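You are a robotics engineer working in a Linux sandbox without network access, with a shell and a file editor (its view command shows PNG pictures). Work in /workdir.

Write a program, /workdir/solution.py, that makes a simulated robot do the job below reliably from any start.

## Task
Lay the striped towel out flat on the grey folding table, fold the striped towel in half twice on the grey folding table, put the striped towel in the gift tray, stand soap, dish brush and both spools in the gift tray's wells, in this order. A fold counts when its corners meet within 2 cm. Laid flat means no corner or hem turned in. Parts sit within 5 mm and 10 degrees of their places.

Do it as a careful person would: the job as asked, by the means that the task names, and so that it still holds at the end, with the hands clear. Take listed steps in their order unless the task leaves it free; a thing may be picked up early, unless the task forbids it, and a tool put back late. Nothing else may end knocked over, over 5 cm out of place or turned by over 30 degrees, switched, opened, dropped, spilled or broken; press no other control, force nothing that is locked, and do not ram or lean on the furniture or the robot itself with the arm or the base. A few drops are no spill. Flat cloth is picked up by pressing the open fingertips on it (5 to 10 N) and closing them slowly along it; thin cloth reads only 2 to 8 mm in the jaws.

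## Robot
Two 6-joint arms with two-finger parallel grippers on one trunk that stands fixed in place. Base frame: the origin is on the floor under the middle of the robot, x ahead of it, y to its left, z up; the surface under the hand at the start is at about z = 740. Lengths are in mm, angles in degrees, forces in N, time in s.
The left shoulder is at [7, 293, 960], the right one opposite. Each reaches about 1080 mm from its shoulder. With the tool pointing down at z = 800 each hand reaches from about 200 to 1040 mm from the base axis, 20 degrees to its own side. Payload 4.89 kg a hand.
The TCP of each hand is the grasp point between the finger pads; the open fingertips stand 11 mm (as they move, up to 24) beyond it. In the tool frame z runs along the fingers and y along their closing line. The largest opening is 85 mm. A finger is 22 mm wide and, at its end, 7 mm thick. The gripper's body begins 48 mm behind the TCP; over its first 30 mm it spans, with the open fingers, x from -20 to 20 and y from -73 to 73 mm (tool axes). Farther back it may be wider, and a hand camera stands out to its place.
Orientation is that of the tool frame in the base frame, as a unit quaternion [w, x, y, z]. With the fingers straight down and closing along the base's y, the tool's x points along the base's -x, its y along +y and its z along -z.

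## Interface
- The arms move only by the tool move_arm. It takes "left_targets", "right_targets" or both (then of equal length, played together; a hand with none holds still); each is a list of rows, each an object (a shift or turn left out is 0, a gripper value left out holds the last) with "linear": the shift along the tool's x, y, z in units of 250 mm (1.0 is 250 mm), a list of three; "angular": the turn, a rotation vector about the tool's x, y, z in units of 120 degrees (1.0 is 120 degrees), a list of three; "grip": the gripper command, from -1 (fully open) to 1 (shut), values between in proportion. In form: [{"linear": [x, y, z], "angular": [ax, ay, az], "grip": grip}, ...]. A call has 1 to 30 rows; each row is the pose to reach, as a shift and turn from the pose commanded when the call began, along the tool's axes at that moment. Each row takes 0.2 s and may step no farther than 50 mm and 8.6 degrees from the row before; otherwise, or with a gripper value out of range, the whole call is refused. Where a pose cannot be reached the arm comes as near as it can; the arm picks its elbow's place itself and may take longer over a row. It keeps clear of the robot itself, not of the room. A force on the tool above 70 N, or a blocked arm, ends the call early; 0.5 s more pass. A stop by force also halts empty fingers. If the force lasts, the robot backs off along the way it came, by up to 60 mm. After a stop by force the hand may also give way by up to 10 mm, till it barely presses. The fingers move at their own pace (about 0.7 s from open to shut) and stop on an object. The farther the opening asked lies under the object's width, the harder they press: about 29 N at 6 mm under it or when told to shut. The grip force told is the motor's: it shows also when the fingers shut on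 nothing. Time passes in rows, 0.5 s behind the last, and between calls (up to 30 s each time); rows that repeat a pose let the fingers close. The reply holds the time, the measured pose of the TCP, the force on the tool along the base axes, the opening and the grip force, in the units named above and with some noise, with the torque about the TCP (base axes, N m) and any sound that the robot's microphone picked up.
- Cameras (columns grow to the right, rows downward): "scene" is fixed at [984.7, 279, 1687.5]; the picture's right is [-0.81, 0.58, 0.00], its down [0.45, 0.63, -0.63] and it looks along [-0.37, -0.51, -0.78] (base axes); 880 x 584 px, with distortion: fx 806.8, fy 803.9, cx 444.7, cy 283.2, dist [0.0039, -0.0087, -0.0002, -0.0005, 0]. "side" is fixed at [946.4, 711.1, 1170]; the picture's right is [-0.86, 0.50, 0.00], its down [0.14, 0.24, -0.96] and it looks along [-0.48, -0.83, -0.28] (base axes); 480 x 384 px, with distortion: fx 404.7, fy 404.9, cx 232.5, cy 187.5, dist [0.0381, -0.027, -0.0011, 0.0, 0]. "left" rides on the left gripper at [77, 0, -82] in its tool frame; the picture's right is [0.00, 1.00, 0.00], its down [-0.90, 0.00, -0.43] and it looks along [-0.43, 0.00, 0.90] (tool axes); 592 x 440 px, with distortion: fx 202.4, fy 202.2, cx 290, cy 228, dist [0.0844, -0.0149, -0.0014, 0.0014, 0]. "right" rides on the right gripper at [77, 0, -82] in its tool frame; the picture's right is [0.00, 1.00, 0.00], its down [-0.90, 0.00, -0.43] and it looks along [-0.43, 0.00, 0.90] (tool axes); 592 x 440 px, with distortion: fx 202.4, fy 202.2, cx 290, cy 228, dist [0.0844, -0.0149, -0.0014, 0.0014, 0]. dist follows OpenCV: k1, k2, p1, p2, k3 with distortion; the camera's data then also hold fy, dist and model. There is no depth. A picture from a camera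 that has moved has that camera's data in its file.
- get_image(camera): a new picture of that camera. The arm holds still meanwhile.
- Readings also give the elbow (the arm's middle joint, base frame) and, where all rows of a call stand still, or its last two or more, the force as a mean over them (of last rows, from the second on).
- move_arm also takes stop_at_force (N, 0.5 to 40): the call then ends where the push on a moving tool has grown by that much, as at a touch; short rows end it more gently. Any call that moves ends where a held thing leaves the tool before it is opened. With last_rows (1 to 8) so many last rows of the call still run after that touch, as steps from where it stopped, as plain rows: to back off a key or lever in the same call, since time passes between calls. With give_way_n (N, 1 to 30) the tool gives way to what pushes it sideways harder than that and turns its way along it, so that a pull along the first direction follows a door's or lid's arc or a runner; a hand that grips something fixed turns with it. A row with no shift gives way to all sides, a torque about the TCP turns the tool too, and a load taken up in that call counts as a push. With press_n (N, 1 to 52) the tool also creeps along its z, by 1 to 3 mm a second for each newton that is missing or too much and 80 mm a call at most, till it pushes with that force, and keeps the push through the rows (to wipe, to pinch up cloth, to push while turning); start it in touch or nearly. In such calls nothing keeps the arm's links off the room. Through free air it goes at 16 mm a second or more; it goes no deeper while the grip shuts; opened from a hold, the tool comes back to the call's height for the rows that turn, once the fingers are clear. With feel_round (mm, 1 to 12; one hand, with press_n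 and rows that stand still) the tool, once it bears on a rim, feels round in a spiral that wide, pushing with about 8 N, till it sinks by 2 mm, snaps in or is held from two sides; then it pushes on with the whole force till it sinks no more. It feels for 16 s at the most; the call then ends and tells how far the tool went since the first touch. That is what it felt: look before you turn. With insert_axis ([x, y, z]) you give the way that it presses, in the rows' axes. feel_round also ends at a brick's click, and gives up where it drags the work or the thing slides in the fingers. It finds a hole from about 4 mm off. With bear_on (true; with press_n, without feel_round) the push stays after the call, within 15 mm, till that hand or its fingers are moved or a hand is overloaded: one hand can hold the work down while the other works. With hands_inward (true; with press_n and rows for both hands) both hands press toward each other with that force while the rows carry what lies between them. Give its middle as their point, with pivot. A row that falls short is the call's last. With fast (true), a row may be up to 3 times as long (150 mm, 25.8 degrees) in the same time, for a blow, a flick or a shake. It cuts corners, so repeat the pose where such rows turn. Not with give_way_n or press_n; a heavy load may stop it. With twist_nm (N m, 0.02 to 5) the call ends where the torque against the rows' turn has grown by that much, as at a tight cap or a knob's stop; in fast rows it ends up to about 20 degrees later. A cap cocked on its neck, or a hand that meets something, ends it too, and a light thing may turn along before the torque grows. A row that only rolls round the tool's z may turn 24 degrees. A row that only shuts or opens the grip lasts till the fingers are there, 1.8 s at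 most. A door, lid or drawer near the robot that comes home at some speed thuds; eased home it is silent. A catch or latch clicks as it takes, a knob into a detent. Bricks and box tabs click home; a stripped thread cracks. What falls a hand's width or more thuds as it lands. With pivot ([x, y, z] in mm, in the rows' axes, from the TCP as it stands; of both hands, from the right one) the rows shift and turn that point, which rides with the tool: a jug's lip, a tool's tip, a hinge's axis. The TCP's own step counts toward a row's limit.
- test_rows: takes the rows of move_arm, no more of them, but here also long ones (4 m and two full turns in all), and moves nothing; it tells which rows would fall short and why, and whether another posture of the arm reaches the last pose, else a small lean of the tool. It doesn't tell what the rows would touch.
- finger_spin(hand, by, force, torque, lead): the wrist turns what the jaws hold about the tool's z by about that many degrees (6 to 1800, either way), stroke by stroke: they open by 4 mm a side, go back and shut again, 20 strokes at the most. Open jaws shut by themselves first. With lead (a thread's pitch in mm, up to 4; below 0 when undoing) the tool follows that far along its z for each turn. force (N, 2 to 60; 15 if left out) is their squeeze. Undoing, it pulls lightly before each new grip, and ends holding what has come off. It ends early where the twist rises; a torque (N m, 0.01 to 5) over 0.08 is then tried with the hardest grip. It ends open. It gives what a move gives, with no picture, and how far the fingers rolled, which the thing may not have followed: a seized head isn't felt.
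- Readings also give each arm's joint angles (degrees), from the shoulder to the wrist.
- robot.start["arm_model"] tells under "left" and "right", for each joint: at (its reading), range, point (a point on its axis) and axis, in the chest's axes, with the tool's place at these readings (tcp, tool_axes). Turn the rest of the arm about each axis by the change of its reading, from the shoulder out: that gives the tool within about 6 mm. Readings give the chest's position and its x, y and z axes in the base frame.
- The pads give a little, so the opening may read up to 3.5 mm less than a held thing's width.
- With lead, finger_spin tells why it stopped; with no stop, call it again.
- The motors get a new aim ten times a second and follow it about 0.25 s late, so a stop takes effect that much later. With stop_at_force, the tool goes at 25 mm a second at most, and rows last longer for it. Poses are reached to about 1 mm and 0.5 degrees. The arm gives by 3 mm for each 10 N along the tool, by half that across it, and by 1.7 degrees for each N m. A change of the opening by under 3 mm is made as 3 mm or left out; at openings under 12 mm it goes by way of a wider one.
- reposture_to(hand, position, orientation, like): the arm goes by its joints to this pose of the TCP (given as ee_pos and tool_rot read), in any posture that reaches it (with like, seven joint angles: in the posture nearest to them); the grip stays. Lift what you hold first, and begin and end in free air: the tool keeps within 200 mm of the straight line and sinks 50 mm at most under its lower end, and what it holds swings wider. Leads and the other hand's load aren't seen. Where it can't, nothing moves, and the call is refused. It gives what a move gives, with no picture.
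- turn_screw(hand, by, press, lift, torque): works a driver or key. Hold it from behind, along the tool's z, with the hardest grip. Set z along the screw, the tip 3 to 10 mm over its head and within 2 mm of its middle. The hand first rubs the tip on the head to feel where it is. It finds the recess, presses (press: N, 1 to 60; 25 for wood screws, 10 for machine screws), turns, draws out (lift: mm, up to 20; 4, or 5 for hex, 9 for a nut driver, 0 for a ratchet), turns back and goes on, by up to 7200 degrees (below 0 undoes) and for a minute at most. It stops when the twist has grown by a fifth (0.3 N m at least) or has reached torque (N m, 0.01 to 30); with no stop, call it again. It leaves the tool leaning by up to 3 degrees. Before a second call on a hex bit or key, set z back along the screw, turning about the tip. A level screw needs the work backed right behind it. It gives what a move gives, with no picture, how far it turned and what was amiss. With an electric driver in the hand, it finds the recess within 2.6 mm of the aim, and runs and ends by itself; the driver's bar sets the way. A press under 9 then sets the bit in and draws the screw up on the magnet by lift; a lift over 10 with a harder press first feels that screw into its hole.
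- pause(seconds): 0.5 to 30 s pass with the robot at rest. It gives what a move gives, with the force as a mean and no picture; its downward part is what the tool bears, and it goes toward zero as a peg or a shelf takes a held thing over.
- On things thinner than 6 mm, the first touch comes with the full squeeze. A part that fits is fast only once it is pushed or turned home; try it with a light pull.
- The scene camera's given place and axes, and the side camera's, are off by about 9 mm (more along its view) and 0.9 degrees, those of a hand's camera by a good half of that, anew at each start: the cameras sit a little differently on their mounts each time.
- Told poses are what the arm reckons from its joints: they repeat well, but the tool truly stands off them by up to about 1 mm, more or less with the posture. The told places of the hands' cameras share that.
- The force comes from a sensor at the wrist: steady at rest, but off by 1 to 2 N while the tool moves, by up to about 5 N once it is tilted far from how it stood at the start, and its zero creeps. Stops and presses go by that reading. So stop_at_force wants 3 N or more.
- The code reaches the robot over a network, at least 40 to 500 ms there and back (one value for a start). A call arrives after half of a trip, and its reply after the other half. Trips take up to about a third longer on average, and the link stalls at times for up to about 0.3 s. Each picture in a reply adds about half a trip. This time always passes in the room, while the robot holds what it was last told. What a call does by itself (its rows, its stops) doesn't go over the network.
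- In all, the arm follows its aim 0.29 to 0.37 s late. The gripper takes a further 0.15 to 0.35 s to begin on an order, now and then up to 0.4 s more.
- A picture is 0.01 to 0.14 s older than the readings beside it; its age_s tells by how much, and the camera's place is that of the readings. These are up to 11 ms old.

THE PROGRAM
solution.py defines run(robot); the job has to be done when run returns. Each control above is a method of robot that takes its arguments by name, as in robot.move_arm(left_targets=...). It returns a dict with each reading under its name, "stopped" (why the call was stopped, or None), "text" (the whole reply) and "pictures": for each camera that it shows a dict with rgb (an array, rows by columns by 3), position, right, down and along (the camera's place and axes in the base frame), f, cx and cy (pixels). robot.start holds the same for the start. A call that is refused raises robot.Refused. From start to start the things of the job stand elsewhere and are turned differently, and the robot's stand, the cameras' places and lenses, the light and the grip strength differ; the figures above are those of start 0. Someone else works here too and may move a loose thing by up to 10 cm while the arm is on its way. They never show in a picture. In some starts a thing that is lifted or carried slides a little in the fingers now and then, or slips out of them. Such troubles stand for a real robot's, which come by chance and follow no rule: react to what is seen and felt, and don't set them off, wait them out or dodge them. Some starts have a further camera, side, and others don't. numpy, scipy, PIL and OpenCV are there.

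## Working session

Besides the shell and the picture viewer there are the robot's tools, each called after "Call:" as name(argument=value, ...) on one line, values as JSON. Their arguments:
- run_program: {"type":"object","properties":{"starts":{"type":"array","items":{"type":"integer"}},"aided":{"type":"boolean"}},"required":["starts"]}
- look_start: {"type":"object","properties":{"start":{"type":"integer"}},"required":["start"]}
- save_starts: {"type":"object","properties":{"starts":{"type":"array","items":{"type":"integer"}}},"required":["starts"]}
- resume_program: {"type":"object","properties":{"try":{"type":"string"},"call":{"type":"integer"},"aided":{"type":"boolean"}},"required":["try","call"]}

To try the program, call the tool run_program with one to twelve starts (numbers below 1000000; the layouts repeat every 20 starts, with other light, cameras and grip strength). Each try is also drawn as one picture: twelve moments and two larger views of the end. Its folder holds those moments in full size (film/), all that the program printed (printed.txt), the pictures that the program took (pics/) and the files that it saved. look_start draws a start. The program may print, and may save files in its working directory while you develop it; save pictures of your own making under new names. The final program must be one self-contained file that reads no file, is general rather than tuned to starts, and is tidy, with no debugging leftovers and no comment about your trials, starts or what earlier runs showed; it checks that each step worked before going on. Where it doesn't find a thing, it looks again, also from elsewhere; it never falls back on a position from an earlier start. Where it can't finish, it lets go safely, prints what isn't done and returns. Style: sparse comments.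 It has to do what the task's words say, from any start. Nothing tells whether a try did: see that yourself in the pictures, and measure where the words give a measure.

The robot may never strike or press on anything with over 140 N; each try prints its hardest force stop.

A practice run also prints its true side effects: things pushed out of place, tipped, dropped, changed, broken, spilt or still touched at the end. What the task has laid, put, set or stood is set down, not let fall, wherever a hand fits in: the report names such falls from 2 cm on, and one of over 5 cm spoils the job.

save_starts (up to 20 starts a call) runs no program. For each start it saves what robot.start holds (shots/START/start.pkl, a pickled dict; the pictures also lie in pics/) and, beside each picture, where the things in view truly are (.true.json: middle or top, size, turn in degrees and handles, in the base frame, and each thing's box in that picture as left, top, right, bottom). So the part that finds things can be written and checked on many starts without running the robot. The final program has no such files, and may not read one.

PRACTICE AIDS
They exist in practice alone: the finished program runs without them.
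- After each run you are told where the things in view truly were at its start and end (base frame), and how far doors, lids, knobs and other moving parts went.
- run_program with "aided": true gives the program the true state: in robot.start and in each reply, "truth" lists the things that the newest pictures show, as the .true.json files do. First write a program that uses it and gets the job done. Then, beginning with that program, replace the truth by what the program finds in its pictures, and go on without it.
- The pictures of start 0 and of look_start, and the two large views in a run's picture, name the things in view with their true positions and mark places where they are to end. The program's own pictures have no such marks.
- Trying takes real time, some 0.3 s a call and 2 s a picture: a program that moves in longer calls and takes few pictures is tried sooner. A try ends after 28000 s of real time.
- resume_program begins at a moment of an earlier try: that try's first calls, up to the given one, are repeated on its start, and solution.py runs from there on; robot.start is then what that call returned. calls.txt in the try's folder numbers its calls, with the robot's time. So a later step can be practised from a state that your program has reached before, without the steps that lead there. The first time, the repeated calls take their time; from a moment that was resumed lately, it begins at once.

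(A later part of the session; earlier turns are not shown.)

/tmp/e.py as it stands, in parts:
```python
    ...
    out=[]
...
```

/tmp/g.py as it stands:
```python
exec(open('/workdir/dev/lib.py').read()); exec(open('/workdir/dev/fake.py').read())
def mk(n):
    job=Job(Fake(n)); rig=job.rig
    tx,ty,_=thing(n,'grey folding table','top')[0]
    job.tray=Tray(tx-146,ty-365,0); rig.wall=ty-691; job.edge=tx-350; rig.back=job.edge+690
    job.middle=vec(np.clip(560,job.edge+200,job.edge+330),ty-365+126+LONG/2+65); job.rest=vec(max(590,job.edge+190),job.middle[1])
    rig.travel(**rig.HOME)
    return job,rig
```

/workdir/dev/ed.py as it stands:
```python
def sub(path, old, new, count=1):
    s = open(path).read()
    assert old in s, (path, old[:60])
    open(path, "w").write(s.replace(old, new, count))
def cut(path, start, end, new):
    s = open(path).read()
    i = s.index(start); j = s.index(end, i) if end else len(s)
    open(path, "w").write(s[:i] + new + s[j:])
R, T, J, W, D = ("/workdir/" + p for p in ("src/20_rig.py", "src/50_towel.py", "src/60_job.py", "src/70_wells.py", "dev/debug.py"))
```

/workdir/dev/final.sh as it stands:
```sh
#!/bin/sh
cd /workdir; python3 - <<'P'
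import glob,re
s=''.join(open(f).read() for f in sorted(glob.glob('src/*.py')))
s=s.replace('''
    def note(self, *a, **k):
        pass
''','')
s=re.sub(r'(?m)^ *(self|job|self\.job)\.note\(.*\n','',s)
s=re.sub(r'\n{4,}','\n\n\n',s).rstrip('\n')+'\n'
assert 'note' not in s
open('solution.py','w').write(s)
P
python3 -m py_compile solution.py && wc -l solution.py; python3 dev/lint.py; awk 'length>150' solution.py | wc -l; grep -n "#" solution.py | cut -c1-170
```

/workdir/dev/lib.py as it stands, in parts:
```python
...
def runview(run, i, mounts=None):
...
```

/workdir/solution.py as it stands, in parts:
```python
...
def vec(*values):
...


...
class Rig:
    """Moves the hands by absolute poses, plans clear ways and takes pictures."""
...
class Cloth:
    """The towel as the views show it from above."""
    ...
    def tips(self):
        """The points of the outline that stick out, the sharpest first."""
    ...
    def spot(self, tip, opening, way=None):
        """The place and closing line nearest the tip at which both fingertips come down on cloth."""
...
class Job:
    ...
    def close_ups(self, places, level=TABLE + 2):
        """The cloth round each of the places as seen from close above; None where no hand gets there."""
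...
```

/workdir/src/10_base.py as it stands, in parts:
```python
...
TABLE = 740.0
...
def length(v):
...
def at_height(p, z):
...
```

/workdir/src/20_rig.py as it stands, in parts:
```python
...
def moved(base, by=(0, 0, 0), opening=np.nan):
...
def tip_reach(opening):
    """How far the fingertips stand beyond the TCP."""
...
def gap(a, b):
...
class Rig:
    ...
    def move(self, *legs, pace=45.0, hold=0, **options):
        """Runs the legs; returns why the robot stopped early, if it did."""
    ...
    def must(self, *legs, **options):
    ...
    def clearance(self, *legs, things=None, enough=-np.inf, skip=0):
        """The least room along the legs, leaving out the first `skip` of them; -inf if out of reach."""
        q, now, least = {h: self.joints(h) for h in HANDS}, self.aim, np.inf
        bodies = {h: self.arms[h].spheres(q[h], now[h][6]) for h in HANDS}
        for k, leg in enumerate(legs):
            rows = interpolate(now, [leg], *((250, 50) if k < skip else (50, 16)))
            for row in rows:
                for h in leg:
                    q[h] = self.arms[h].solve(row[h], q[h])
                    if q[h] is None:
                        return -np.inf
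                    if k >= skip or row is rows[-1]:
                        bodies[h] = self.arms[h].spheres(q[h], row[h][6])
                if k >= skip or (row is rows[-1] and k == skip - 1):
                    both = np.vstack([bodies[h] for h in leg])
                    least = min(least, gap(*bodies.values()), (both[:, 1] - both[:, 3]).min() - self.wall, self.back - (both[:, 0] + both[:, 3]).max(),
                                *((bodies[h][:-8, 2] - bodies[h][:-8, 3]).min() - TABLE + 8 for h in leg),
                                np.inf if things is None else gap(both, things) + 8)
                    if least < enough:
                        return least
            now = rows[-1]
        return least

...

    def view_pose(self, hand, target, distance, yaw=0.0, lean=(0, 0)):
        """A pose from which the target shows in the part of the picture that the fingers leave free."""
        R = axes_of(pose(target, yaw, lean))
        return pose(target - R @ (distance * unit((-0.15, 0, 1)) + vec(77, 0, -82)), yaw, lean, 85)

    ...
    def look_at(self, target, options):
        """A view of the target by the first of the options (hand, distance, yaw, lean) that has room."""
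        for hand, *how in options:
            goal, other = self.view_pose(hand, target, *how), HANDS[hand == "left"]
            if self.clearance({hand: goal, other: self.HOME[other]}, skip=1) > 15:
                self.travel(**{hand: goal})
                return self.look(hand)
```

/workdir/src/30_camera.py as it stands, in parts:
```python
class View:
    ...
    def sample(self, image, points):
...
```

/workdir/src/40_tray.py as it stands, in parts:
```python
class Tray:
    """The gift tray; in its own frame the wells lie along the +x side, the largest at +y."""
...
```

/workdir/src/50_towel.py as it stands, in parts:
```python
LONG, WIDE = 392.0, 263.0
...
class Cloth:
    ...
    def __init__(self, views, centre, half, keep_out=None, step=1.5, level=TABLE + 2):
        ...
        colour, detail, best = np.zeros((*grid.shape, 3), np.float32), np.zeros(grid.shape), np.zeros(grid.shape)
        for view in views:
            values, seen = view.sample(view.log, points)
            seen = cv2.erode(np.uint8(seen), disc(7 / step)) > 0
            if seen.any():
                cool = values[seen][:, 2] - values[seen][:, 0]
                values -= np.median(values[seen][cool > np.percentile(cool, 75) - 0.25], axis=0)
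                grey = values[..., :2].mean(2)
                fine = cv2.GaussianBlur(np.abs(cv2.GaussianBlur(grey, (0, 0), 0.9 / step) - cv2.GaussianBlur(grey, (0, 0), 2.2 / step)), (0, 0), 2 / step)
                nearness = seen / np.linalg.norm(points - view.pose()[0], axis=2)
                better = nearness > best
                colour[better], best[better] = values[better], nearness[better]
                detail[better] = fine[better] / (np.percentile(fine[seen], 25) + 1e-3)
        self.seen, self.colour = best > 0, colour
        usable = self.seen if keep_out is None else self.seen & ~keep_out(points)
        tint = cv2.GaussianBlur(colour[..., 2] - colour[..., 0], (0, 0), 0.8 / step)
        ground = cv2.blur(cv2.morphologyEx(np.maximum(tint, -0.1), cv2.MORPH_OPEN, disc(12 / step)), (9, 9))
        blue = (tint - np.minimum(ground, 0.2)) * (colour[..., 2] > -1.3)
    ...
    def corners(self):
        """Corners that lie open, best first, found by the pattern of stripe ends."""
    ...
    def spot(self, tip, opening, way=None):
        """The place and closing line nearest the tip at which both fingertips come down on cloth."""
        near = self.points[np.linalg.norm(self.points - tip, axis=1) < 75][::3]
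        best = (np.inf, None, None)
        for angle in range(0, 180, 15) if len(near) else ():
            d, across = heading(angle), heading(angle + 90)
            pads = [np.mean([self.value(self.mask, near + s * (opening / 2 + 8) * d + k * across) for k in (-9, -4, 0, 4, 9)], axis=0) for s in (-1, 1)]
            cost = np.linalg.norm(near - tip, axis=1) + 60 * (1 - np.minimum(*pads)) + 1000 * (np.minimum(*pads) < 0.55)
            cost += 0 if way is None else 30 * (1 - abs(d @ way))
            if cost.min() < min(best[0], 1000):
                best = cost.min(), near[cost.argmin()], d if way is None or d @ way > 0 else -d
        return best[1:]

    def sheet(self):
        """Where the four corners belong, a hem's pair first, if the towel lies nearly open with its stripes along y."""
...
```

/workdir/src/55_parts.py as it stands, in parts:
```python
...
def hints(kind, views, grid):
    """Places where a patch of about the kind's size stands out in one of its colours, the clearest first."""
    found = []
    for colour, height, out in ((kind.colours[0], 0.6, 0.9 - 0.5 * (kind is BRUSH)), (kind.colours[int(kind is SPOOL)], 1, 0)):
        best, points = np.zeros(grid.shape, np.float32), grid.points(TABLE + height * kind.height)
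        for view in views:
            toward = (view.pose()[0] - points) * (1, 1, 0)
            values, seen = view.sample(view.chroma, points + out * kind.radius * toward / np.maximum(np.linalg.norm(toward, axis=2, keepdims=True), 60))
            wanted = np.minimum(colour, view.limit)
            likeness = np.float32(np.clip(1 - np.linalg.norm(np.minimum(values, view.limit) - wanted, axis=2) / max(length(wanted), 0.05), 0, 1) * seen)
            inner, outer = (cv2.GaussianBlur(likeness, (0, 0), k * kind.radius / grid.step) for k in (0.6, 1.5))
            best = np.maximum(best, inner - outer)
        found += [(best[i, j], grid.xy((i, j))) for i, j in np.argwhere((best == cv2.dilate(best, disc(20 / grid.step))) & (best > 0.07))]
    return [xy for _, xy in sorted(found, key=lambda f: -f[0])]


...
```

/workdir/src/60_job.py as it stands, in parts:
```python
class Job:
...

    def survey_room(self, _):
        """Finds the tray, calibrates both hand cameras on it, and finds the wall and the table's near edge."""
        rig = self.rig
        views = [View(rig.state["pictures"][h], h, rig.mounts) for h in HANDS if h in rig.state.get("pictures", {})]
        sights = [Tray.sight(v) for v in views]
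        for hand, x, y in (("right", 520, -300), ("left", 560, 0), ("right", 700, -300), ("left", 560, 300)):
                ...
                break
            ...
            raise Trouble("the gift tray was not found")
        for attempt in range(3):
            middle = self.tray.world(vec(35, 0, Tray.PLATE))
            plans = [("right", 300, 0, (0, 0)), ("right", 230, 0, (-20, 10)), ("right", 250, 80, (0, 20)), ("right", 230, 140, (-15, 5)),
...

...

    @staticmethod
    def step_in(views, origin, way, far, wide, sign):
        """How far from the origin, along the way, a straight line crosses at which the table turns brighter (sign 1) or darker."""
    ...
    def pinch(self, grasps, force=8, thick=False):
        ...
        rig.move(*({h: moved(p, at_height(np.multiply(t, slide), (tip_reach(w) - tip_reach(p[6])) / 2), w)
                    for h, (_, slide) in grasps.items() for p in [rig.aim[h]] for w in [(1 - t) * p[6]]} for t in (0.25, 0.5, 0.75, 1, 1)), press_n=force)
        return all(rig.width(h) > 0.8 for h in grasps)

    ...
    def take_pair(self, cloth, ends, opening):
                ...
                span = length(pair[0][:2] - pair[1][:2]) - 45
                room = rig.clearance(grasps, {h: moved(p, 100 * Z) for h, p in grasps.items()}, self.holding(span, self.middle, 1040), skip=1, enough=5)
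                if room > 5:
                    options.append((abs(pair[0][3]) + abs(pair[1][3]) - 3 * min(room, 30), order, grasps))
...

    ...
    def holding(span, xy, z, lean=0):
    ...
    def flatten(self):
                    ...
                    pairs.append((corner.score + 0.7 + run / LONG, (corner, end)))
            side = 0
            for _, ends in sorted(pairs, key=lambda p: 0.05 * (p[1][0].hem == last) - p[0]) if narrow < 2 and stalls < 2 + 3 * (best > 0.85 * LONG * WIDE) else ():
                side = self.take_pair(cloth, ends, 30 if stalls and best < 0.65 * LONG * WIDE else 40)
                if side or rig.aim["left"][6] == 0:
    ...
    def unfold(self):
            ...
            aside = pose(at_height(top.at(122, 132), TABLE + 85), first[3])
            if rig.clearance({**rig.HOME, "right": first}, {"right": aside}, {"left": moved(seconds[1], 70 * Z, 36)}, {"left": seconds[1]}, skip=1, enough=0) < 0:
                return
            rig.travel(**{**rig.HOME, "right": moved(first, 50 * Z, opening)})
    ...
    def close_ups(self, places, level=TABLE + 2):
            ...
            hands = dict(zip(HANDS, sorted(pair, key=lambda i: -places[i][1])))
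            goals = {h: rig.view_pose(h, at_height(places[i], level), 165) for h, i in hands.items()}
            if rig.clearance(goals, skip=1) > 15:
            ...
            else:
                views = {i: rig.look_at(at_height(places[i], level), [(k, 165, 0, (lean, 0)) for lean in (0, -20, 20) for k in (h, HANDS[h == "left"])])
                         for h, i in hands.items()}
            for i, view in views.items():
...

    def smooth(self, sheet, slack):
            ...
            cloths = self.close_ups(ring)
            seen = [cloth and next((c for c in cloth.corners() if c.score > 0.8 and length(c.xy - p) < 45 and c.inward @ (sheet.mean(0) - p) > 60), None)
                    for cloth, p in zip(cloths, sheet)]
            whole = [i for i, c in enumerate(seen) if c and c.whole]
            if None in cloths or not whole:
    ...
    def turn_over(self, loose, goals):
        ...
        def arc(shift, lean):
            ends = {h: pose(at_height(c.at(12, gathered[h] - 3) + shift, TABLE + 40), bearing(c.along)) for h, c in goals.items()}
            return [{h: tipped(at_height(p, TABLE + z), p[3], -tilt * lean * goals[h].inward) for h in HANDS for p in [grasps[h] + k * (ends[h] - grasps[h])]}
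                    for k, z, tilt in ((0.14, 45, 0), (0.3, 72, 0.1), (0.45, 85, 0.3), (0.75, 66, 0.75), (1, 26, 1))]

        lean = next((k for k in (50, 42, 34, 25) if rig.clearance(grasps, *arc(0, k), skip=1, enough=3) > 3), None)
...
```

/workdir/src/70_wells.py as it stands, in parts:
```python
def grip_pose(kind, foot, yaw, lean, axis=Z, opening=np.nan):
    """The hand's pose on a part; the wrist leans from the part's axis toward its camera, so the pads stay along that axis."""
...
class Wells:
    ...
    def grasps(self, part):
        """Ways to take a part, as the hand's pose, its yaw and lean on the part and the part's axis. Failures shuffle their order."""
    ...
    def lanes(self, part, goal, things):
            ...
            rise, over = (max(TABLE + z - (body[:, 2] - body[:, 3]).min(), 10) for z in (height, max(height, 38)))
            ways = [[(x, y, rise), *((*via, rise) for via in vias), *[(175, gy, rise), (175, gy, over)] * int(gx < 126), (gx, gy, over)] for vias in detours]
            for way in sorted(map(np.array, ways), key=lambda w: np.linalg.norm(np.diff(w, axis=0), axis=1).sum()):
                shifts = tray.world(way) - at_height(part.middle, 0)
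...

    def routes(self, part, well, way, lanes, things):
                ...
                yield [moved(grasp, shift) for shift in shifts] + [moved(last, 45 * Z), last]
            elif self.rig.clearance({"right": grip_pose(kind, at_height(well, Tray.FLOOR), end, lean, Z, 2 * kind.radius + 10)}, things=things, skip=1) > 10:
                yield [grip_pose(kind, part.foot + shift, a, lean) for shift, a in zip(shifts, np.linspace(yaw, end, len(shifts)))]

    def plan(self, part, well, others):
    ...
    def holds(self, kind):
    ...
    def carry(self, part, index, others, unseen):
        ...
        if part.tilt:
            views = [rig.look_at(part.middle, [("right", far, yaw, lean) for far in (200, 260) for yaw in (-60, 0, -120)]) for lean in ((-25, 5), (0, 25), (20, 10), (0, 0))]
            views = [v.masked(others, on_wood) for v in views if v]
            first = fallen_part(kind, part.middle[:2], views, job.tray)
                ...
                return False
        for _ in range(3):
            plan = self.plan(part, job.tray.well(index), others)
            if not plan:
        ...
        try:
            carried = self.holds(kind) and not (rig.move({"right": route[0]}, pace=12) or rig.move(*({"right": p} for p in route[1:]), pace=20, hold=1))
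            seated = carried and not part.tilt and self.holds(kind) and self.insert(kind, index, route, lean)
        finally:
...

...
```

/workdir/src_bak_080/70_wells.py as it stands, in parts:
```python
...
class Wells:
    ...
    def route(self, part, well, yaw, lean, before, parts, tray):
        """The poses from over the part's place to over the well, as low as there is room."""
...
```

```bash
cd /workdir && python3 - <<'E'
exec(open('/workdir/dev/ed.py').read())
P='/workdir/src/55_parts.py'
sub(R,'''                    least = min(least, gap(*bodies.values()), (both[:, 1] - both[:, 3]).min() - self.wall, self.back - (both[:, 0] + both[:, 3]).max(),
''','''                    least = min(least, gap(*bodies.values()), (both[:, 1] - both[:, 3]).min() - self.wall,
                                self.back - (both[:, 0] + both[:, 3]).max(),
''')
sub(R,"    def view_pose(self, hand, target, distance","    @staticmethod\n    def view_pose(target, distance")
sub(R,"self.view_pose(hand, target, *how)","self.view_pose(target, *how)")
sub(J,"rig.view_pose(h, at_height(places[i], level), 165)","rig.view_pose(at_height(places[i], level), 165)")
sub(T,'''                fine = cv2.GaussianBlur(np.abs(cv2.GaussianBlur(grey, (0, 0), 0.9 / step) - cv2.GaussianBlur(grey, (0, 0), 2.2 / step)), (0, 0), 2 / step)
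''','''                sharp, soft = (cv2.GaussianBlur(grey, (0, 0), k / step) for k in (0.9, 2.2))
                fine = cv2.GaussianBlur(np.abs(sharp - soft), (0, 0), 2 / step)
''')
sub(T,''' for k in (-9, -4, 0, 4, 9)], axis=0) for s in (-1, 1)]''',''' for k in (-9, -4, 0, 4, 9)], axis=0)
                    for s in (-1, 1)]''')
sub(P,'''            values, seen = view.sample(view.chroma, points + out * kind.radius * toward / np.maximum(np.linalg.norm(toward, axis=2, keepdims=True), 60))
''','''            toward /= np.maximum(np.linalg.norm(toward, axis=2, keepdims=True), 60)
            values, seen = view.sample(view.chroma, points + out * kind.radius * toward)
''')
sub(P,'''            likeness = np.float32(np.clip(1 - np.linalg.norm(np.minimum(values, view.limit) - wanted, axis=2) / max(length(wanted), 0.05), 0, 1) * seen)
''','''            off = np.linalg.norm(np.minimum(values, view.limit) - wanted, axis=2)
            likeness = np.float32(np.clip(1 - off / max(length(wanted), 0.05), 0, 1) * seen)
''')
sub(J,'''        rig = self.rig
        rig.must({h: moved(p, (TABLE + tip_reach(p[6]) + (16 if thick else 7) - p[2]) * Z, p[6]) for h, (p, _) in grasps.items()}, pace=30, hold=thick)
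''','''        rig, level = self.rig, TABLE + (16 if thick else 7)
        rig.must({h: moved(p, (level + tip_reach(p[6]) - p[2]) * Z, p[6]) for h, (p, _) in grasps.items()}, pace=30, hold=thick)
''')
sub(J,''' for w in [(1 - t) * p[6]]} for t in (0.25, 0.5, 0.75, 1, 1)), press_n=force)''',''' for w in [(1 - t) * p[6]]}
                   for t in (0.25, 0.5, 0.75, 1, 1)), press_n=force)''')
sub(J,'''                room = rig.clearance(grasps, {h: moved(p, 100 * Z) for h, p in grasps.items()}, self.holding(span, self.middle, 1040), skip=1, enough=5)
''','''                lifted = {h: moved(p, 100 * Z) for h, p in grasps.items()}
                room = rig.clearance(grasps, lifted, self.holding(span, self.middle, 1040), skip=1, enough=5)
''')
sub(J,'''            side = 0
            for _, ends in sorted(pairs, key=lambda p: 0.05 * (p[1][0].hem == last) - p[0]) if narrow < 2 and stalls < 2 + 3 * (best > 0.85 * LONG * WIDE) else ():
''','''            side, gaining = 0, narrow < 2 and stalls < (5 if best > 0.85 * LONG * WIDE else 2)
            for _, ends in sorted(pairs, key=lambda p: 0.05 * (p[1][0].hem == last) - p[0]) if gaining else ():
''')
sub(J,'''            if rig.clearance({**rig.HOME, "right": first}, {"right": aside}, {"left": moved(seconds[1], 70 * Z, 36)}, {"left": seconds[1]}, skip=1, enough=0) < 0:
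''','''            legs = {**rig.HOME, "right": first}, {"right": aside}, {"left": moved(seconds[1], 70 * Z, 36)}, {"left": seconds[1]}
            if rig.clearance(*legs, skip=1, enough=0) < 0:
''')
sub(J,'''                views = {i: rig.look_at(at_height(places[i], level), [(k, 165, 0, (lean, 0)) for lean in (0, -20, 20) for k in (h, HANDS[h == "left"])])
                         for h, i in hands.items()}''','''                options = {i: [(k, 165, 0, (lean, 0)) for lean in (0, -20, 20) for k in (h, HANDS[h == "left"])] for h, i in hands.items()}
                views = {i: rig.look_at(at_height(places[i], level), ways) for i, ways in options.items()}''')
sub(J,'''            seen = [cloth and next((c for c in cloth.corners() if c.score > 0.8 and length(c.xy - p) < 45 and c.inward @ (sheet.mean(0) - p) > 60), None)
''','''            seen = [cloth and next((c for c in cloth.corners()
                                    if c.score > 0.8 and length(c.xy - p) < 45 and c.inward @ (sheet.mean(0) - p) > 60), None)
''')
sub(J,'''-tilt * lean * goals[h].inward) for h in HANDS for p in [grasps[h] + k * (ends[h] - grasps[h])]}
''','''-tilt * lean * goals[h].inward)
                     for h in HANDS for p in [grasps[h] + k * (ends[h] - grasps[h])]}
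''')
sub(J,'''        for attempt in range(3):
            middle = self.tray.world''','''        for _ in range(3):
            middle = self.tray.world''')
sub(J,'''        for attempt in range(3):
            view = self.rig.look_at(at_height(near''','''        for _ in range(3):
            view = self.rig.look_at(at_height(near''')
sub(J,"def survey_room(self, _):","def survey_room(self, _attempt):")
sub(W,'''            ways = [[(x, y, rise), *((*via, rise) for via in vias), *[(175, gy, rise), (175, gy, over)] * int(gx < 126), (gx, gy, over)] for vias in detours]
''','''            entry = [(175, gy, rise), (175, gy, over)] if gx < 126 else []
            ways = [[(x, y, rise), *((*via, rise) for via in vias), *entry, (gx, gy, over)] for vias in detours]
''')
sub(W,'''            elif self.rig.clearance({"right": grip_pose(kind, at_height(well, Tray.FLOOR), end, lean, Z, 2 * kind.radius + 10)}, things=things, skip=1) > 10:
                yield [grip_pose(kind, part.foot + shift, a, lean) for shift, a in zip(shifts, np.linspace(yaw, end, len(shifts)))]
''','''            else:
                seat = grip_pose(kind, at_height(well, Tray.FLOOR), end, lean, Z, 2 * kind.radius + 10)
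                if self.rig.clearance({"right": seat}, things=things, skip=1) > 10:
                    yield [grip_pose(kind, part.foot + shift, a, lean) for shift, a in zip(shifts, np.linspace(yaw, end, len(shifts)))]
''')
sub(W,''' for yaw in (-60, 0, -120)]) for lean in ((-25, 5), (0, 25), (20, 10), (0, 0))]''',''' for yaw in (-60, 0, -120)])
                     for lean in ((-25, 5), (0, 25), (20, 10), (0, 0))]''')
sub(W,'''            carried = self.holds(kind) and not (rig.move({"right": route[0]}, pace=12) or rig.move(*({"right": p} for p in route[1:]), pace=20, hold=1))
''','''            lift, *legs = ({"right": p} for p in route)
            carried = self.holds(kind) and not (rig.move(lift, pace=12) or rig.move(*legs, pace=20, hold=1))
''')
E
sh dev/final.sh | head -4; python3 /tmp/g4.py 2 2>&1 | grep -v fake | cut -c1-200 | head -3; python3 /tmp/e.py 0 2>&1 | cut -c1-150 | head -8; python3 /tmp/f.py 0 up 2>&1 | tail -3 | cut -c1-200
```

```text
1625 solution.py
0
17:PATIENCE = 6000  # seconds after which nothing is begun anew
1089:        # The last bit goes back and inward, which sweeps the hanging corners out from under the hem.
0 338.0 -312.0  50/ 136 lean 0/ 136 lean 0/ 136 lean 0/unf |  50/ 136 lean 0/ 136 lean 0/ 136 lean 0/unf
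1 388.0 -262.0  50/ 136 lean 0/ 136 lean 0/ 136 lean 0/unf |  50/ 136 lean 0/ 136 lean 0/ 136 lean 0/unf
3 438.0 -262.0  50/ 136 lean 0/ 136 lean 0/ 136 lean 0/unf |  50/ 136 lean 0/ 136 lean 0/ 136 lean 0/unf
238 | 2 | 2.2s | 4 | soap [ 1. -0.  1.] t21/22 0.86
238 | 3 | 2.6s | 4 | soap [ 2. -1. -2.] t22/22 0.83
238 | 4 | 2.7s | 4 | soap [ 1. -0. -1.] t22/22 0.93
227 | -1 | 2.3s | 4 | soap [-5. -1.  5.] t116/33 0.51
227 | -2 | 2.0s | 4 | soap [-8. -1.  6.] t90/33 0.51
239 | -1 | 9.4s | 4 | dish [ 0. -1.  0.] t61/59 0.86
239 | -2 | 14.4s | 4 | dish [ 0. -1.  1.] t61/59 0.88
244 | -1 | 7.7s | 4 | dish [ 1. -1.  1.] t81/78 0.90
17| l20 z14 0s| l0 z86 1s| l10 z14 0s| l20 z14 0s
18| l30 z14 0s| l0 z86 1s| l20 z14 0s| l0 z86 1s
19| l0 z14 0s| l20 z14 0s| l10 z14 0s| l0 z14 0s
```

```bash
cd /workdir && cat > /tmp/g5.py <<'E'
exec(open('/tmp/g.py').read())
vs=[runview('083_start266',i) for i in (9,10)]
c=Cloth(vs,vec(560,90),vec(380,495)); print(c.area/LONG/WIDE,c.whole,c.spot(c.tips()[0],44))
job,rig=mk(3); Rig.look=lambda s,h: vs[0]
print([x is not None for x in job.close_ups(np.array([[600,100],[602,130],[500,0],[700,300.]]))])
E
python3 /tmp/g5.py; grep -m2 "flatten" runs/083_start266/log.txt | cut -c1-40; sh dev/final.sh | head -1; cp solution.py dev/final_084.py; rm -rf src_bak_084; cp -r src src_bak_084; sed -n '/^def succeeds/,$p' solution.py
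```

```text
0.21374738108171026 False (array([427.5, -25.5]), array([-1. ,  0.3]))
[True, True, True, True]
TOWEL 32s flatten 0 0.21 [[435, 194, 741
TOWEL 93s flatten 1 0.42 [[434, 346, 742
1625 solution.py
def succeeds(job, step, attempt):
    """Runs a step; whatever goes wrong in it, the hands let go and draw back."""
    try:
        step(attempt)
        return True
    except Exception as trouble:
        print(f"Setback: {trouble}.")
        with suppress(job.rig.robot.Refused):
            job.put_down()
            job.rig.retreat()
        return False


def run(robot):
    job = Job(robot)
    steps = [("finding the gift tray", job.survey_room, 3), ("folding the towel and laying it in the tray", job.place_towel, 12),
             ("standing the parts in their wells", Wells(job).fill, 3)]
    for i, (_, step, tries) in enumerate(steps):
        if not any(succeeds(job, step, attempt) for attempt in filter(job.has_time, range(tries))):
            print("Not done:", "; ".join(name for name, *_ in steps[i:]) + ".")
            return
    job.rig.retreat()
    print("Done.")
```

Call:
run_program(starts=[102,104,103,110,112,113,114,115,116,117,118,119], aided=false)

```text
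start 102: the program ran to its end; ended at 5987 s after 3176 calls; force stops 1, the hardest at 70 N; side effects: none; picture: runs/084_start102/film.png
truly, at the start (base frame, mm): striped towel middle [537.0, 15.0, 762.0], its own corners [[460.0, 127.0, 741.0], [566.0, 61.0, 741.0], [478.0, -38.0, 756.0], [626.0, 54.0, 742.0]], 22% lying open; grey folding table top [688.0, 53.0, 740.0], turned -90.0 degrees; gift tray top [508.0, -312.0, 745.0], turned -90.0 degrees; round soap middle [749.0, -568.0, 757.0], turned 105.0 degrees; dish brush middle [601.0, -586.0, 771.0], turned -84.0 degrees; yarn spool middle [527.0, -500.0, 765.0], turned -33.0 degrees; yarn spool middle [894.0, -323.0, 765.0], turned -30.0 degrees; gift tray middle [542.0, -312.0, 752.0], turned -90.0 degrees
truly, at the end (base frame, mm): striped towel middle [500.0, -307.0, 754.0], its own corners [[439.0, -214.0, 747.0], [438.0, -220.0, 746.0], [451.0, -209.0, 752.0], [436.0, -216.0, 754.0]], 21% lying open; grey folding table top [688.0, 53.0, 740.0], turned -90.0 degrees; gift tray top [506.0, -309.0, 745.0], turned -91.0 degrees; round soap middle [631.0, -224.0, 762.0], turned 105.0 degrees; dish brush middle [630.0, -294.0, 776.0], turned -83.0 degrees; yarn spool middle [628.0, -354.0, 770.0], turned -37.0 degrees; yarn spool middle [628.0, -407.0, 770.0], turned -30.0 degrees; gift tray middle [540.0, -309.0, 752.0], turned -91.0 degrees
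Setback: a layer slipped out of the fingers in the second fold.
Setback: the towel's corners do not meet.
Setback: a layer slipped out of the fingers in the second fold.
Setback: a layer stayed behind in the second fold.
Setback: a move ended early (stopped in row 4 (right hand): the force on the tool passed its limit at 70 N (the readings are from after the stop) (hand on the other arm); the commanded pose is now the measured one).
Done.

start 104: the program ran to its end; ended at 3617 s after 2025 calls; force stops 2, the hardest at 71 N; side effects: none; picture: runs/084_start104/film.png
truly, at the start (base frame, mm): striped towel middle [488.0, 21.0, 760.0], its own corners [[451.0, 143.0, 741.0], [535.0, 72.0, 741.0], [397.0, -31.0, 762.0], [589.0, 65.0, 741.0]], 27% lying open; grey folding table top [688.0, 103.0, 740.0], turned -90.0 degrees; gift tray top [508.0, -262.0, 745.0], turned -90.0 degrees; round soap middle [761.0, -429.0, 757.0], turned 94.0 degrees; dish brush middle [665.0, -501.0, 771.0], turned 72.0 degrees; yarn spool middle [390.0, -474.0, 765.0], turned 177.0 degrees; yarn spool middle [509.0, -494.0, 765.0], turned 98.0 degrees; gift tray middle [542.0, -262.0, 752.0], turned -90.0 degrees
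truly, at the end (base frame, mm): striped towel middle [505.0, -261.0, 753.0], its own corners [[451.0, -168.0, 757.0], [437.0, -172.0, 755.0], [436.0, -174.0, 754.0], [436.0, -182.0, 749.0]], 23% lying open; grey folding table top [688.0, 103.0, 740.0], turned -90.0 degrees; gift tray top [506.0, -262.0, 745.0], turned -90.0 degrees; round soap middle [630.0, -174.0, 762.0], turned 95.0 degrees; dish brush middle [629.0, -247.0, 776.0], turned 160.0 degrees; yarn spool middle [629.0, -306.0, 770.0], turned 177.0 degrees; yarn spool middle [629.0, -358.0, 770.0], turned 100.0 degrees; gift tray middle [540.0, -262.0, 752.0], turned -90.0 degrees
Setback: a layer slipped out of the fingers in the second fold.
Setback: the towel's corners do not meet.
Setback: the corners do not meet after the first fold.
Setback: the towel's corners do not meet.
Setback: the towel's corners do not meet.
Setback: no clear way for the hands.
Setback: no clear way for the hands.
Setback: a layer slipped out of the fingers in the second fold.
Done.

start 103: the program ran to its end; ended at 1190 s after 629 calls; force stops 0; side effects: none; picture: runs/084_start103/film.png
truly, at the start (base frame, mm): striped towel middle [665.0, 1.0, 764.0], its own corners [[622.0, 120.0, 741.0], [712.0, 42.0, 741.0], [582.0, -105.0, 763.0], [713.0, 42.0, 743.0]], 25% lying open; grey folding table top [788.0, 103.0, 740.0], turned -90.0 degrees; gift tray top [608.0, -262.0, 745.0], turned -90.0 degrees; round soap middle [809.0, -458.0, 757.0], turned 72.0 degrees; dish brush middle [586.0, -489.0, 771.0], turned -163.0 degrees; yarn spool middle [506.0, -483.0, 765.0], turned -162.0 degrees; yarn spool middle [728.0, -487.0, 765.0], turned -148.0 degrees; gift tray middle [642.0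, -262.0, 752.0], turned -90.0 degrees
truly, at the end (base frame, mm): striped towel middle [602.0, -261.0, 753.0], its own corners [[536.0, -171.0, 748.0], [537.0, -173.0, 747.0], [549.0, -167.0, 758.0], [536.0, -172.0, 756.0]], 22% lying open; grey folding table top [788.0, 103.0, 740.0], turned -90.0 degrees; gift tray top [608.0, -262.0, 745.0], turned -90.0 degrees; round soap middle [730.0, -175.0, 762.0], turned 72.0 degrees; dish brush middle [729.0, -245.0, 776.0], turned -161.0 degrees; yarn spool middle [730.0, -306.0, 770.0], turned -162.0 degrees; yarn spool middle [731.0, -358.0, 770.0], turned -147.0 degrees; gift tray middle [642.0, -262.0, 752.0], turned -90.0 degrees; folded baby jumper middle [624.0, 655.0, 802.0], turned -90.0 degrees; folded baby jumper middle [624.0, 651.0, 777.0], turned -89.0 degrees
Setback: the towel's corners do not meet.
Done.

start 110: the program ran to its end; ended at 6139 s after 3215 calls; force stops 0; side effects: none; picture: runs/084_start110/film.png
truly, at the start (base frame, mm): striped towel middle [679.0, 23.0, 763.0], its own corners [[588.0, 102.0, 741.0], [705.0, 79.0, 741.0], [634.0, -40.0, 750.0], [679.0, 105.0, 749.0]], 24% lying open; grey folding table top [788.0, 103.0, 740.0], turned -90.0 degrees; gift tray top [608.0, -262.0, 745.0], turned -90.0 degrees; round soap middle [721.0, -455.0, 757.0], turned -1.0 degrees; dish brush middle [634.0, -451.0, 771.0], turned 141.0 degrees; yarn spool middle [475.0, -424.0, 765.0], turned 78.0 degrees; yarn spool middle [817.0, -415.0, 765.0], turned 93.0 degrees; gift tray middle [642.0, -262.0, 752.0], turned -90.0 degrees
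truly, at the end (base frame, mm): striped towel middle [616.0, 126.0, 748.0], its own corners [[569.0, 218.0, 761.0], [560.0, 218.0, 745.0], [554.0, 221.0, 741.0], [564.0, 197.0, 741.0]], 22% lying open; grey folding table top [788.0, 103.0, 740.0], turned -90.0 degrees; gift tray top [608.0, -262.0, 745.0], turned -90.0 degrees; round soap middle [721.0, -455.0, 757.0], turned -1.0 degrees; dish brush middle [634.0, -451.0, 771.0], turned 141.0 degrees; yarn spool middle [475.0, -424.0, 765.0], turned 78.0 degrees; yarn spool middle [817.0, -415.0, 765.0], turned 93.0 degrees; gift tray middle [642.0, -262.0, 752.0], turned -90.0 degrees; folded baby jumper middle [624.0, 655.0, 802.0], turned -90.0 degrees; folded baby jumper middle [624.0, 651.0, 777.0], turned -89.0 degrees; folded baby jumper middle [628.0, 655.0, 752.0], turned -91.0 degrees
truly, parts that move: right window handle turns from 0 (shut) to 90 (open) degrees: 0 at the start, 0 to 0 on the way, 0 at the end
Setback: the towel's corners do not meet.
Setback: the corners do not meet after the first fold.
Setback: the towel's corners do not meet.
Setback: a layer stayed behind in the second fold.
Setback: the corners do not meet after the first fold.
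Setback: a layer stayed behind in the second fold.
Setback: the towel's corners do not meet.
Setback: the towel's corners do not meet.
Setback: the towel's corners do not meet.
Not done: folding the towel and laying it in the tray; standing the parts in their wells.

start 112: the program ran to its end; ended at 1568 s after 886 calls; force stops 0; side effects: none; picture: runs/084_start112/film.png
truly, at the start (base frame, mm): striped towel middle [501.0, -56.0, 761.0], its own corners [[408.0, 29.0, 741.0], [539.0, 2.0, 741.0], [439.0, -143.0, 742.0], [522.0, 18.0, 744.0]], 22% lying open; grey folding table top [738.0, 53.0, 740.0], turned -90.0 degrees; gift tray top [558.0, -312.0, 745.0], turned -90.0 degrees; round soap middle [745.0, -512.0, 757.0], turned -103.0 degrees; dish brush middle [447.0, -489.0, 771.0], turned 93.0 degrees; yarn spool middle [525.0, -550.0, 765.0], turned -8.0 degrees; yarn spool middle [859.0, -541.0, 765.0], turned -146.0 degrees; gift tray middle [592.0, -312.0, 752.0], turned -90.0 degrees
truly, at the end (base frame, mm): striped towel middle [545.0, -314.0, 753.0], its own corners [[501.0, -218.0, 760.0], [492.0, -220.0, 755.0], [488.0, -221.0, 753.0], [489.0, -224.0, 750.0]], 22% lying open; grey folding table top [738.0, 53.0, 740.0], turned -90.0 degrees; gift tray top [558.0, -312.0, 745.0], turned -90.0 degrees; round soap middle [680.0, -225.0, 762.0], turned -108.0 degrees; dish brush middle [681.0, -296.0, 776.0], turned 93.0 degrees; yarn spool middle [679.0, -356.0, 770.0], turned -9.0 degrees; yarn spool middle [679.0, -407.0, 770.0], turned -146.0 degrees; gift tray middle [592.0, -312.0, 752.0], turned -90.0 degrees
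Setback: a layer stayed behind in the second fold.
Setback: no clear way for the hands.
Setback: no clear way for the hands.
Done.

start 113: the program ran to its end; ended at 4131 s after 2337 calls; force stops 0; side effects: none; picture: runs/084_start113/film.png
truly, at the start (base frame, mm): striped towel middle [611.0, -18.0, 767.0], its own corners [[547.0, 82.0, 741.0], [664.0, 14.0, 741.0], [549.0, -84.0, 741.0], [647.0, 41.0, 747.0]], 18% lying open; grey folding table top [738.0, 3.0, 740.0], turned -90.0 degrees; gift tray top [558.0, -362.0, 745.0], turned -90.0 degrees; round soap middle [837.0, -449.0, 757.0], turned -93.0 degrees; dish brush middle [895.0, -533.0, 771.0], turned 164.0 degrees; yarn spool middle [729.0, -585.0, 765.0], turned -127.0 degrees; yarn spool middle [602.0, -597.0, 765.0], turned 14.0 degrees; gift tray middle [592.0, -362.0, 752.0], turned -90.0 degrees
truly, at the end (base frame, mm): striped towel middle [555.0, -362.0, 751.0], its own corners [[487.0, -270.0, 756.0], [500.0, -272.0, 753.0], [487.0, -274.0, 746.0], [486.0, -273.0, 753.0]], 24% lying open; grey folding table top [738.0, 3.0, 740.0], turned -90.0 degrees; gift tray top [558.0, -362.0, 745.0], turned -90.0 degrees; round soap middle [679.0, -275.0, 762.0], turned -97.0 degrees; dish brush middle [679.0, -345.0, 776.0], turned 164.0 degrees; yarn spool middle [680.0, -458.0, 770.0], turned -126.0 degrees; yarn spool middle [679.0, -405.0, 770.0], turned 11.0 degrees; folded baby jumper middle [579.0, 580.0, 802.0], turned -92.0 degrees; folded baby jumper middle [577.0, 571.0, 777.0], turned -87.0 degrees; gift tray middle [592.0, -362.0, 752.0], turned -90.0 degrees; folded baby jumper middle [585.0, 580.0, 752.0], turned -89.0 degrees
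truly, parts that move: right window handle turns from 0 (shut) to 90 (open) degrees: 0 at the start, 0 to 0 on the way, 0 at the end
Setback: a layer stayed behind in the second fold.
Setback: the towel's corners do not meet.
Setback: a layer slipped out of the fingers in the second fold.
Setback: a move ended early (fell short).
Setback: a move ended early (fell short).
Setback: a layer slipped out of the fingers in the second fold.
Setback: a layer slipped out of the fingers in the second fold.
Setback: a layer slipped out of the fingers in the second fold.
Setback: a move ended early (fell short).
Setback: the towel's corners do not meet.
Done.

start 114: the program ran to its end; ended at 5314 s after 2727 calls; force stops 0; side effects: none; picture: runs/084_start114/film.png
truly, at the start (base frame, mm): striped towel middle [521.0, 50.0, 761.0], its own corners [[480.0, 170.0, 741.0], [570.0, 93.0, 741.0], [422.0, -39.0, 757.0], [588.0, 82.0, 741.0]], 24% lying open; grey folding table top [638.0, 103.0, 740.0], turned -90.0 degrees; gift tray top [458.0, -262.0, 745.0], turned -90.0 degrees; round soap middle [610.0, -466.0, 757.0], turned 44.0 degrees; dish brush middle [699.0, -270.0, 771.0], turned 170.0 degrees; yarn spool middle [524.0, -466.0, 765.0], turned -144.0 degrees; yarn spool middle [444.0, -507.0, 765.0], turned 44.0 degrees; gift tray middle [492.0, -262.0, 752.0], turned -90.0 degrees
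truly, at the end (base frame, mm): striped towel middle [444.0, -262.0, 751.0], its own corners [[381.0, -164.0, 754.0], [381.0, -170.0, 746.0], [393.0, -172.0, 756.0], [393.0, -184.0, 751.0]], 24% lying open; grey folding table top [638.0, 103.0, 740.0], turned -90.0 degrees; gift tray top [451.0, -261.0, 745.0], turned -89.0 degrees; round soap middle [572.0, -173.0, 762.0], turned -135.0 degrees; dish brush middle [574.0, -243.0, 776.0], turned 170.0 degrees; yarn spool middle [575.0, -357.0, 770.0], turned -144.0 degrees; yarn spool middle [575.0, -303.0, 770.0], turned 45.0 degrees; gift tray middle [485.0, -261.0, 752.0], turned -89.0 degrees; folded baby jumper middle [473.0, 655.0, 802.0], turned -90.0 degrees; folded baby jumper middle [474.0, 651.0, 777.0], turned -89.0 degrees
Setback: the towel's corners do not meet.
Setback: the towel's corners do not meet.
Setback: the towel's corners do not meet.
Setback: a layer stayed behind in the second fold.
Setback: a layer slipped out of the fingers in the second fold.
Setback: the towel's corners do not meet.
Done.

start 115: the program ran to its end; ended at 1463 s after 792 calls; force stops 0; side effects: none; picture: runs/084_start115/film.png
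truly, at the start (base frame, mm): striped towel middle [533.0, 42.0, 762.0], its own corners [[499.0, 159.0, 741.0], [579.0, 83.0, 741.0], [474.0, 18.0, 754.0], [602.0, 44.0, 741.0]], 22% lying open; grey folding table top [688.0, 103.0, 740.0], turned -90.0 degrees; gift tray top [508.0, -262.0, 745.0], turned -90.0 degrees; round soap middle [512.0, -527.0, 757.0], turned 50.0 degrees; dish brush middle [812.0, -272.0, 771.0], turned 70.0 degrees; yarn spool middle [606.0, -437.0, 765.0], turned 139.0 degrees; yarn spool middle [778.0, -389.0, 765.0], turned -159.0 degrees; gift tray middle [542.0, -262.0, 752.0], turned -90.0 degrees
truly, at the end (base frame, mm): striped towel middle [497.0, -262.0, 751.0], its own corners [[451.0, -165.0, 755.0], [437.0, -169.0, 759.0], [437.0, -164.0, 748.0], [438.0, -168.0, 746.0]], 24% lying open; grey folding table top [688.0, 103.0, 740.0], turned -90.0 degrees; gift tray top [508.0, -262.0, 745.0], turned -90.0 degrees; round soap middle [631.0, -176.0, 762.0], turned 20.0 degrees; dish brush middle [630.0, -244.0, 776.0], turned -170.0 degrees; yarn spool middle [631.0, -305.0, 770.0], turned 139.0 degrees; yarn spool middle [631.0, -359.0, 770.0], turned -159.0 degrees; gift tray middle [542.0, -262.0, 752.0], turned -90.0 degrees
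Setback: a layer slipped out of the fingers in the second fold.
Done.

start 116: the program ran to its end; ended at 736 s after 349 calls; force stops 0; side effects: none; picture: runs/084_start116/film.png
truly, at the start (base frame, mm): striped towel middle [380.0, 97.0, 761.0], its own corners [[328.0, 194.0, 742.0], [419.0, 141.0, 741.0], [303.0, -19.0, 763.0], [408.0, 165.0, 758.0]], 24% lying open; grey folding table top [588.0, 103.0, 740.0], turned -90.0 degrees; gift tray top [408.0, -262.0, 745.0], turned -90.0 degrees; round soap middle [726.0, -487.0, 757.0], turned -135.0 degrees; dish brush middle [344.0, -446.0, 771.0], turned 128.0 degrees; yarn spool middle [679.0, -409.0, 765.0], turned -119.0 degrees; yarn spool middle [516.0, -478.0, 765.0], turned -159.0 degrees; gift tray middle [442.0, -262.0, 752.0], turned -90.0 degrees
truly, at the end (base frame, mm): striped towel middle [407.0, -261.0, 753.0], its own corners [[354.0, -165.0, 760.0], [344.0, -169.0, 764.0], [353.0, -167.0, 747.0], [347.0, -176.0, 746.0]], 23% lying open; grey folding table top [588.0, 103.0, 740.0], turned -90.0 degrees; gift tray top [408.0, -262.0, 745.0], turned -90.0 degrees; round soap middle [532.0, -176.0, 762.0], turned 165.0 degrees; dish brush middle [533.0, -246.0, 776.0], turned 68.0 degrees; yarn spool middle [532.0, -358.0, 770.0], turned -119.0 degrees; yarn spool middle [532.0, -305.0, 770.0], turned -159.0 degrees; gift tray middle [442.0, -262.0, 752.0], turned -90.0 degrees
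Done.

start 117: the program ran to its end; ended at 6074 s after 2711 calls; force stops 0; side effects: none; picture: runs/084_start117/film.png
truly, at the start (base frame, mm): striped towel middle [540.0, 113.0, 763.0], its own corners [[469.0, 184.0, 741.0], [582.0, 148.0, 741.0], [451.0, 70.0, 743.0], [585.0, 175.0, 741.0]], 22% lying open; grey folding table top [688.0, 103.0, 740.0], turned -90.0 degrees; gift tray top [508.0, -262.0, 745.0], turned -90.0 degrees; round soap middle [803.0, -473.0, 757.0], turned 96.0 degrees; dish brush middle [398.0, -433.0, 771.0], turned -113.0 degrees; yarn spool middle [434.0, -534.0, 765.0], turned -162.0 degrees; yarn spool middle [574.0, -427.0, 765.0], turned -30.0 degrees; gift tray middle [542.0, -262.0, 752.0], turned -90.0 degrees
truly, at the end (base frame, mm): striped towel middle [442.0, 155.0, 747.0], its own corners [[464.0, -60.0, 741.0], [464.0, 295.0, 741.0], [428.0, 309.0, 748.0], [566.0, 62.0, 742.0]], 37% lying open; grey folding table top [688.0, 103.0, 740.0], turned -90.0 degrees; gift tray top [508.0, -262.0, 745.0], turned -90.0 degrees; round soap middle [803.0, -473.0, 757.0], turned 96.0 degrees; dish brush middle [398.0, -433.0, 771.0], turned -113.0 degrees; yarn spool middle [434.0, -534.0, 765.0], turned -162.0 degrees; yarn spool middle [574.0, -427.0, 765.0], turned -30.0 degrees; gift tray middle [542.0, -262.0, 752.0], turned -90.0 degrees; folded baby jumper middle [523.0, 655.0, 802.0], turned -90.0 degrees; folded baby jumper middle [524.0, 651.0, 777.0], turned -89.0 degrees; folded baby jumper middle [528.0, 655.0, 752.0], turned -91.0 degrees
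Setback: the towel's corners do not meet.
Setback: the towel could not be laid flat.
Setback: the towel could not be laid flat.
Setback: the towel could not be laid flat.
Not done: folding the towel and laying it in the tray; standing the parts in their wells.

start 118: the program ran to its end; ended at 4253 s after 2367 calls; force stops 2, the hardest at 77 N; side effects: none; picture: runs/084_start118/film.png
truly, at the start (base frame, mm): striped towel middle [563.0, 39.0, 761.0], its own corners [[527.0, 159.0, 741.0], [626.0, 87.0, 741.0], [493.0, 8.0, 746.0], [642.0, 60.0, 745.0]], 23% lying open; grey folding table top [738.0, 53.0, 740.0], turned -90.0 degrees; gift tray top [558.0, -312.0, 745.0], turned -90.0 degrees; round soap middle [610.0, -581.0, 757.0], turned 8.0 degrees; dish brush middle [551.0, -494.0, 771.0], turned -170.0 degrees; yarn spool middle [421.0, -390.0, 765.0], turned -70.0 degrees; yarn spool middle [763.0, -531.0, 765.0], turned 59.0 degrees; gift tray middle [592.0, -312.0, 752.0], turned -90.0 degrees
truly, at the end (base frame, mm): striped towel middle [562.0, 416.0, 753.0], its own corners [[546.0, 321.0, 743.0], [585.0, 308.0, 751.0], [484.0, 372.0, 741.0], [522.0, 353.0, 741.0]], 20% lying open; grey folding table top [738.0, 53.0, 740.0], turned -90.0 degrees; gift tray top [554.0, -312.0, 745.0], turned -89.0 degrees; round soap middle [610.0, -581.0, 757.0], turned 8.0 degrees; dish brush middle [551.0, -494.0, 771.0], turned -170.0 degrees; yarn spool middle [421.0, -388.0, 765.0], turned -79.0 degrees; yarn spool middle [763.0, -531.0, 765.0], turned 59.0 degrees; folded baby jumper middle [584.0, 577.0, 802.0], turned -91.0 degrees; folded baby jumper middle [579.0, 570.0, 777.0], turned -89.0 degrees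; gift tray middle [588.0, -312.0, 752.0], turned -89.0 degrees; folded baby jumper middle [581.0, 605.0, 752.0], turned -92.0 degrees
truly, parts that move: right window handle turns from 0 (shut) to 90 (open) degrees: 0 at the start, 0 to 0 on the way, 0 at the end
Setback: the towel's corners do not meet.
Setback: a move ended early (fell short).
Setback: the corners do not meet after the first fold.
Setback: the towel's corners do not meet.
Setback: the towel's corners do not meet.
Setback: the towel's corners do not meet.
Setback: the towel's corners do not meet.
Setback: the towel's corners do not meet.
Setback: a move ended early (fell short).
Setback: a move ended early (fell short).
Setback: a move ended early (stopped in row 4 (left hand): the force on the tool passed its limit at 70 N (the readings are from after the stop); the commanded pose is now the measured one).
Setback: a move ended early (fell short).
Not done: folding the towel and laying it in the tray; standing the parts in their wells.

start 119: the program ran to its end; ended at 3774 s after 1908 calls; force stops 1, the hardest at 70 N; side effects: none; picture: runs/084_start119/film.png
truly, at the start (base frame, mm): striped towel middle [452.0, 37.0, 768.0], its own corners [[454.0, 162.0, 741.0], [524.0, 59.0, 741.0], [373.0, 9.0, 742.0], [501.0, 83.0, 768.0]], 19% lying open; grey folding table top [638.0, 53.0, 740.0], turned -90.0 degrees; gift tray top [458.0, -312.0, 745.0], turned -90.0 degrees; round soap middle [720.0, -322.0, 757.0], turned 5.0 degrees; dish brush middle [431.0, -585.0, 771.0], turned -59.0 degrees; yarn spool middle [496.0, -473.0, 765.0], turned -112.0 degrees; yarn spool middle [581.0, -494.0, 765.0], turned 9.0 degrees; gift tray middle [492.0, -312.0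, 752.0], turned -90.0 degrees
truly, at the end (base frame, mm): striped towel middle [447.0, -309.0, 752.0], its own corners [[386.0, -212.0, 749.0], [387.0, -213.0, 748.0], [398.0, -216.0, 754.0], [385.0, -218.0, 752.0]], 23% lying open; grey folding table top [638.0, 53.0, 740.0], turned -90.0 degrees; gift tray top [458.0, -310.0, 745.0], turned -89.0 degrees; round soap middle [580.0, -223.0, 762.0], turned 6.0 degrees; dish brush middle [582.0, -292.0, 776.0], turned -59.0 degrees; yarn spool middle [583.0, -352.0, 770.0], turned -110.0 degrees; yarn spool middle [583.0, -405.0, 770.0], turned 10.0 degrees; gift tray middle [492.0, -310.0, 752.0], turned -89.0 degrees
Setback: a layer stayed behind in the second fold.
Setback: the towel's corners do not meet.
Setback: the corners do not meet after the first fold.
Setback: a layer slipped out of the fingers in the second fold.
Setback: the towel's corners do not meet.
Setback: a layer stayed behind in the second fold.
Done.
```

```bash
cd /workdir; ls runs/084_start115 runs/084_start115/pics | head -20; ls runs/084_start115/pics | wc -l; sed -n '1,3p;120,135p' runs/084_start115/calls.txt | cut -c1-260; cat runs/084_start115/pics/$(ls runs/084_start115/pics | grep json | sed -n 30p) | cut -c1-900; diff src_bak_083/60_job.py src/60_job.py | grep '^[<>]' | wc -l
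```

```text
runs/084_start115:
calls.txt
film
film.png
pics
printed.txt
solution.py

runs/084_start115/pics:
000_left.json
000_left.png
000_right.json
000_right.png
000_scene.json
000_scene.png
000_side.json
000_side.png
002_right.json
002_right.png
004_right.json
412
1 2.0 s move_arm
2 2.0 s get_image
3 3.4 s move_arm
120 220.3 s move_arm
121 223.4 s move_arm
122 227.5 s move_arm
123 228.8 s move_arm
124 230.3 s move_arm
125 231.4 s move_arm
126 233.1 s move_arm
127 233.1 s get_image
128 233.2 s get_image
129 234.5 s move_arm
130 234.5 s get_image
131 234.6 s get_image
132 237.2 s move_arm
133 238.5 s move_arm
134 240.0 s move_arm
135 242.4 s move_arm
{"position": [669.1, -84.0, 904.3], "right": [0.0006, 1.0, -0.0063], "down": [0.9029, 0.0022, 0.43], "along": [0.43, -0.006, -0.9029], "f": 202.4, "cx": 290.0, "cy": 228.0, "fy": 202.2, "dist": [0.0844, -0.0149, -0.0014, 0.0014, 0], "model": "radial", "age_s": 0.02}
143
```

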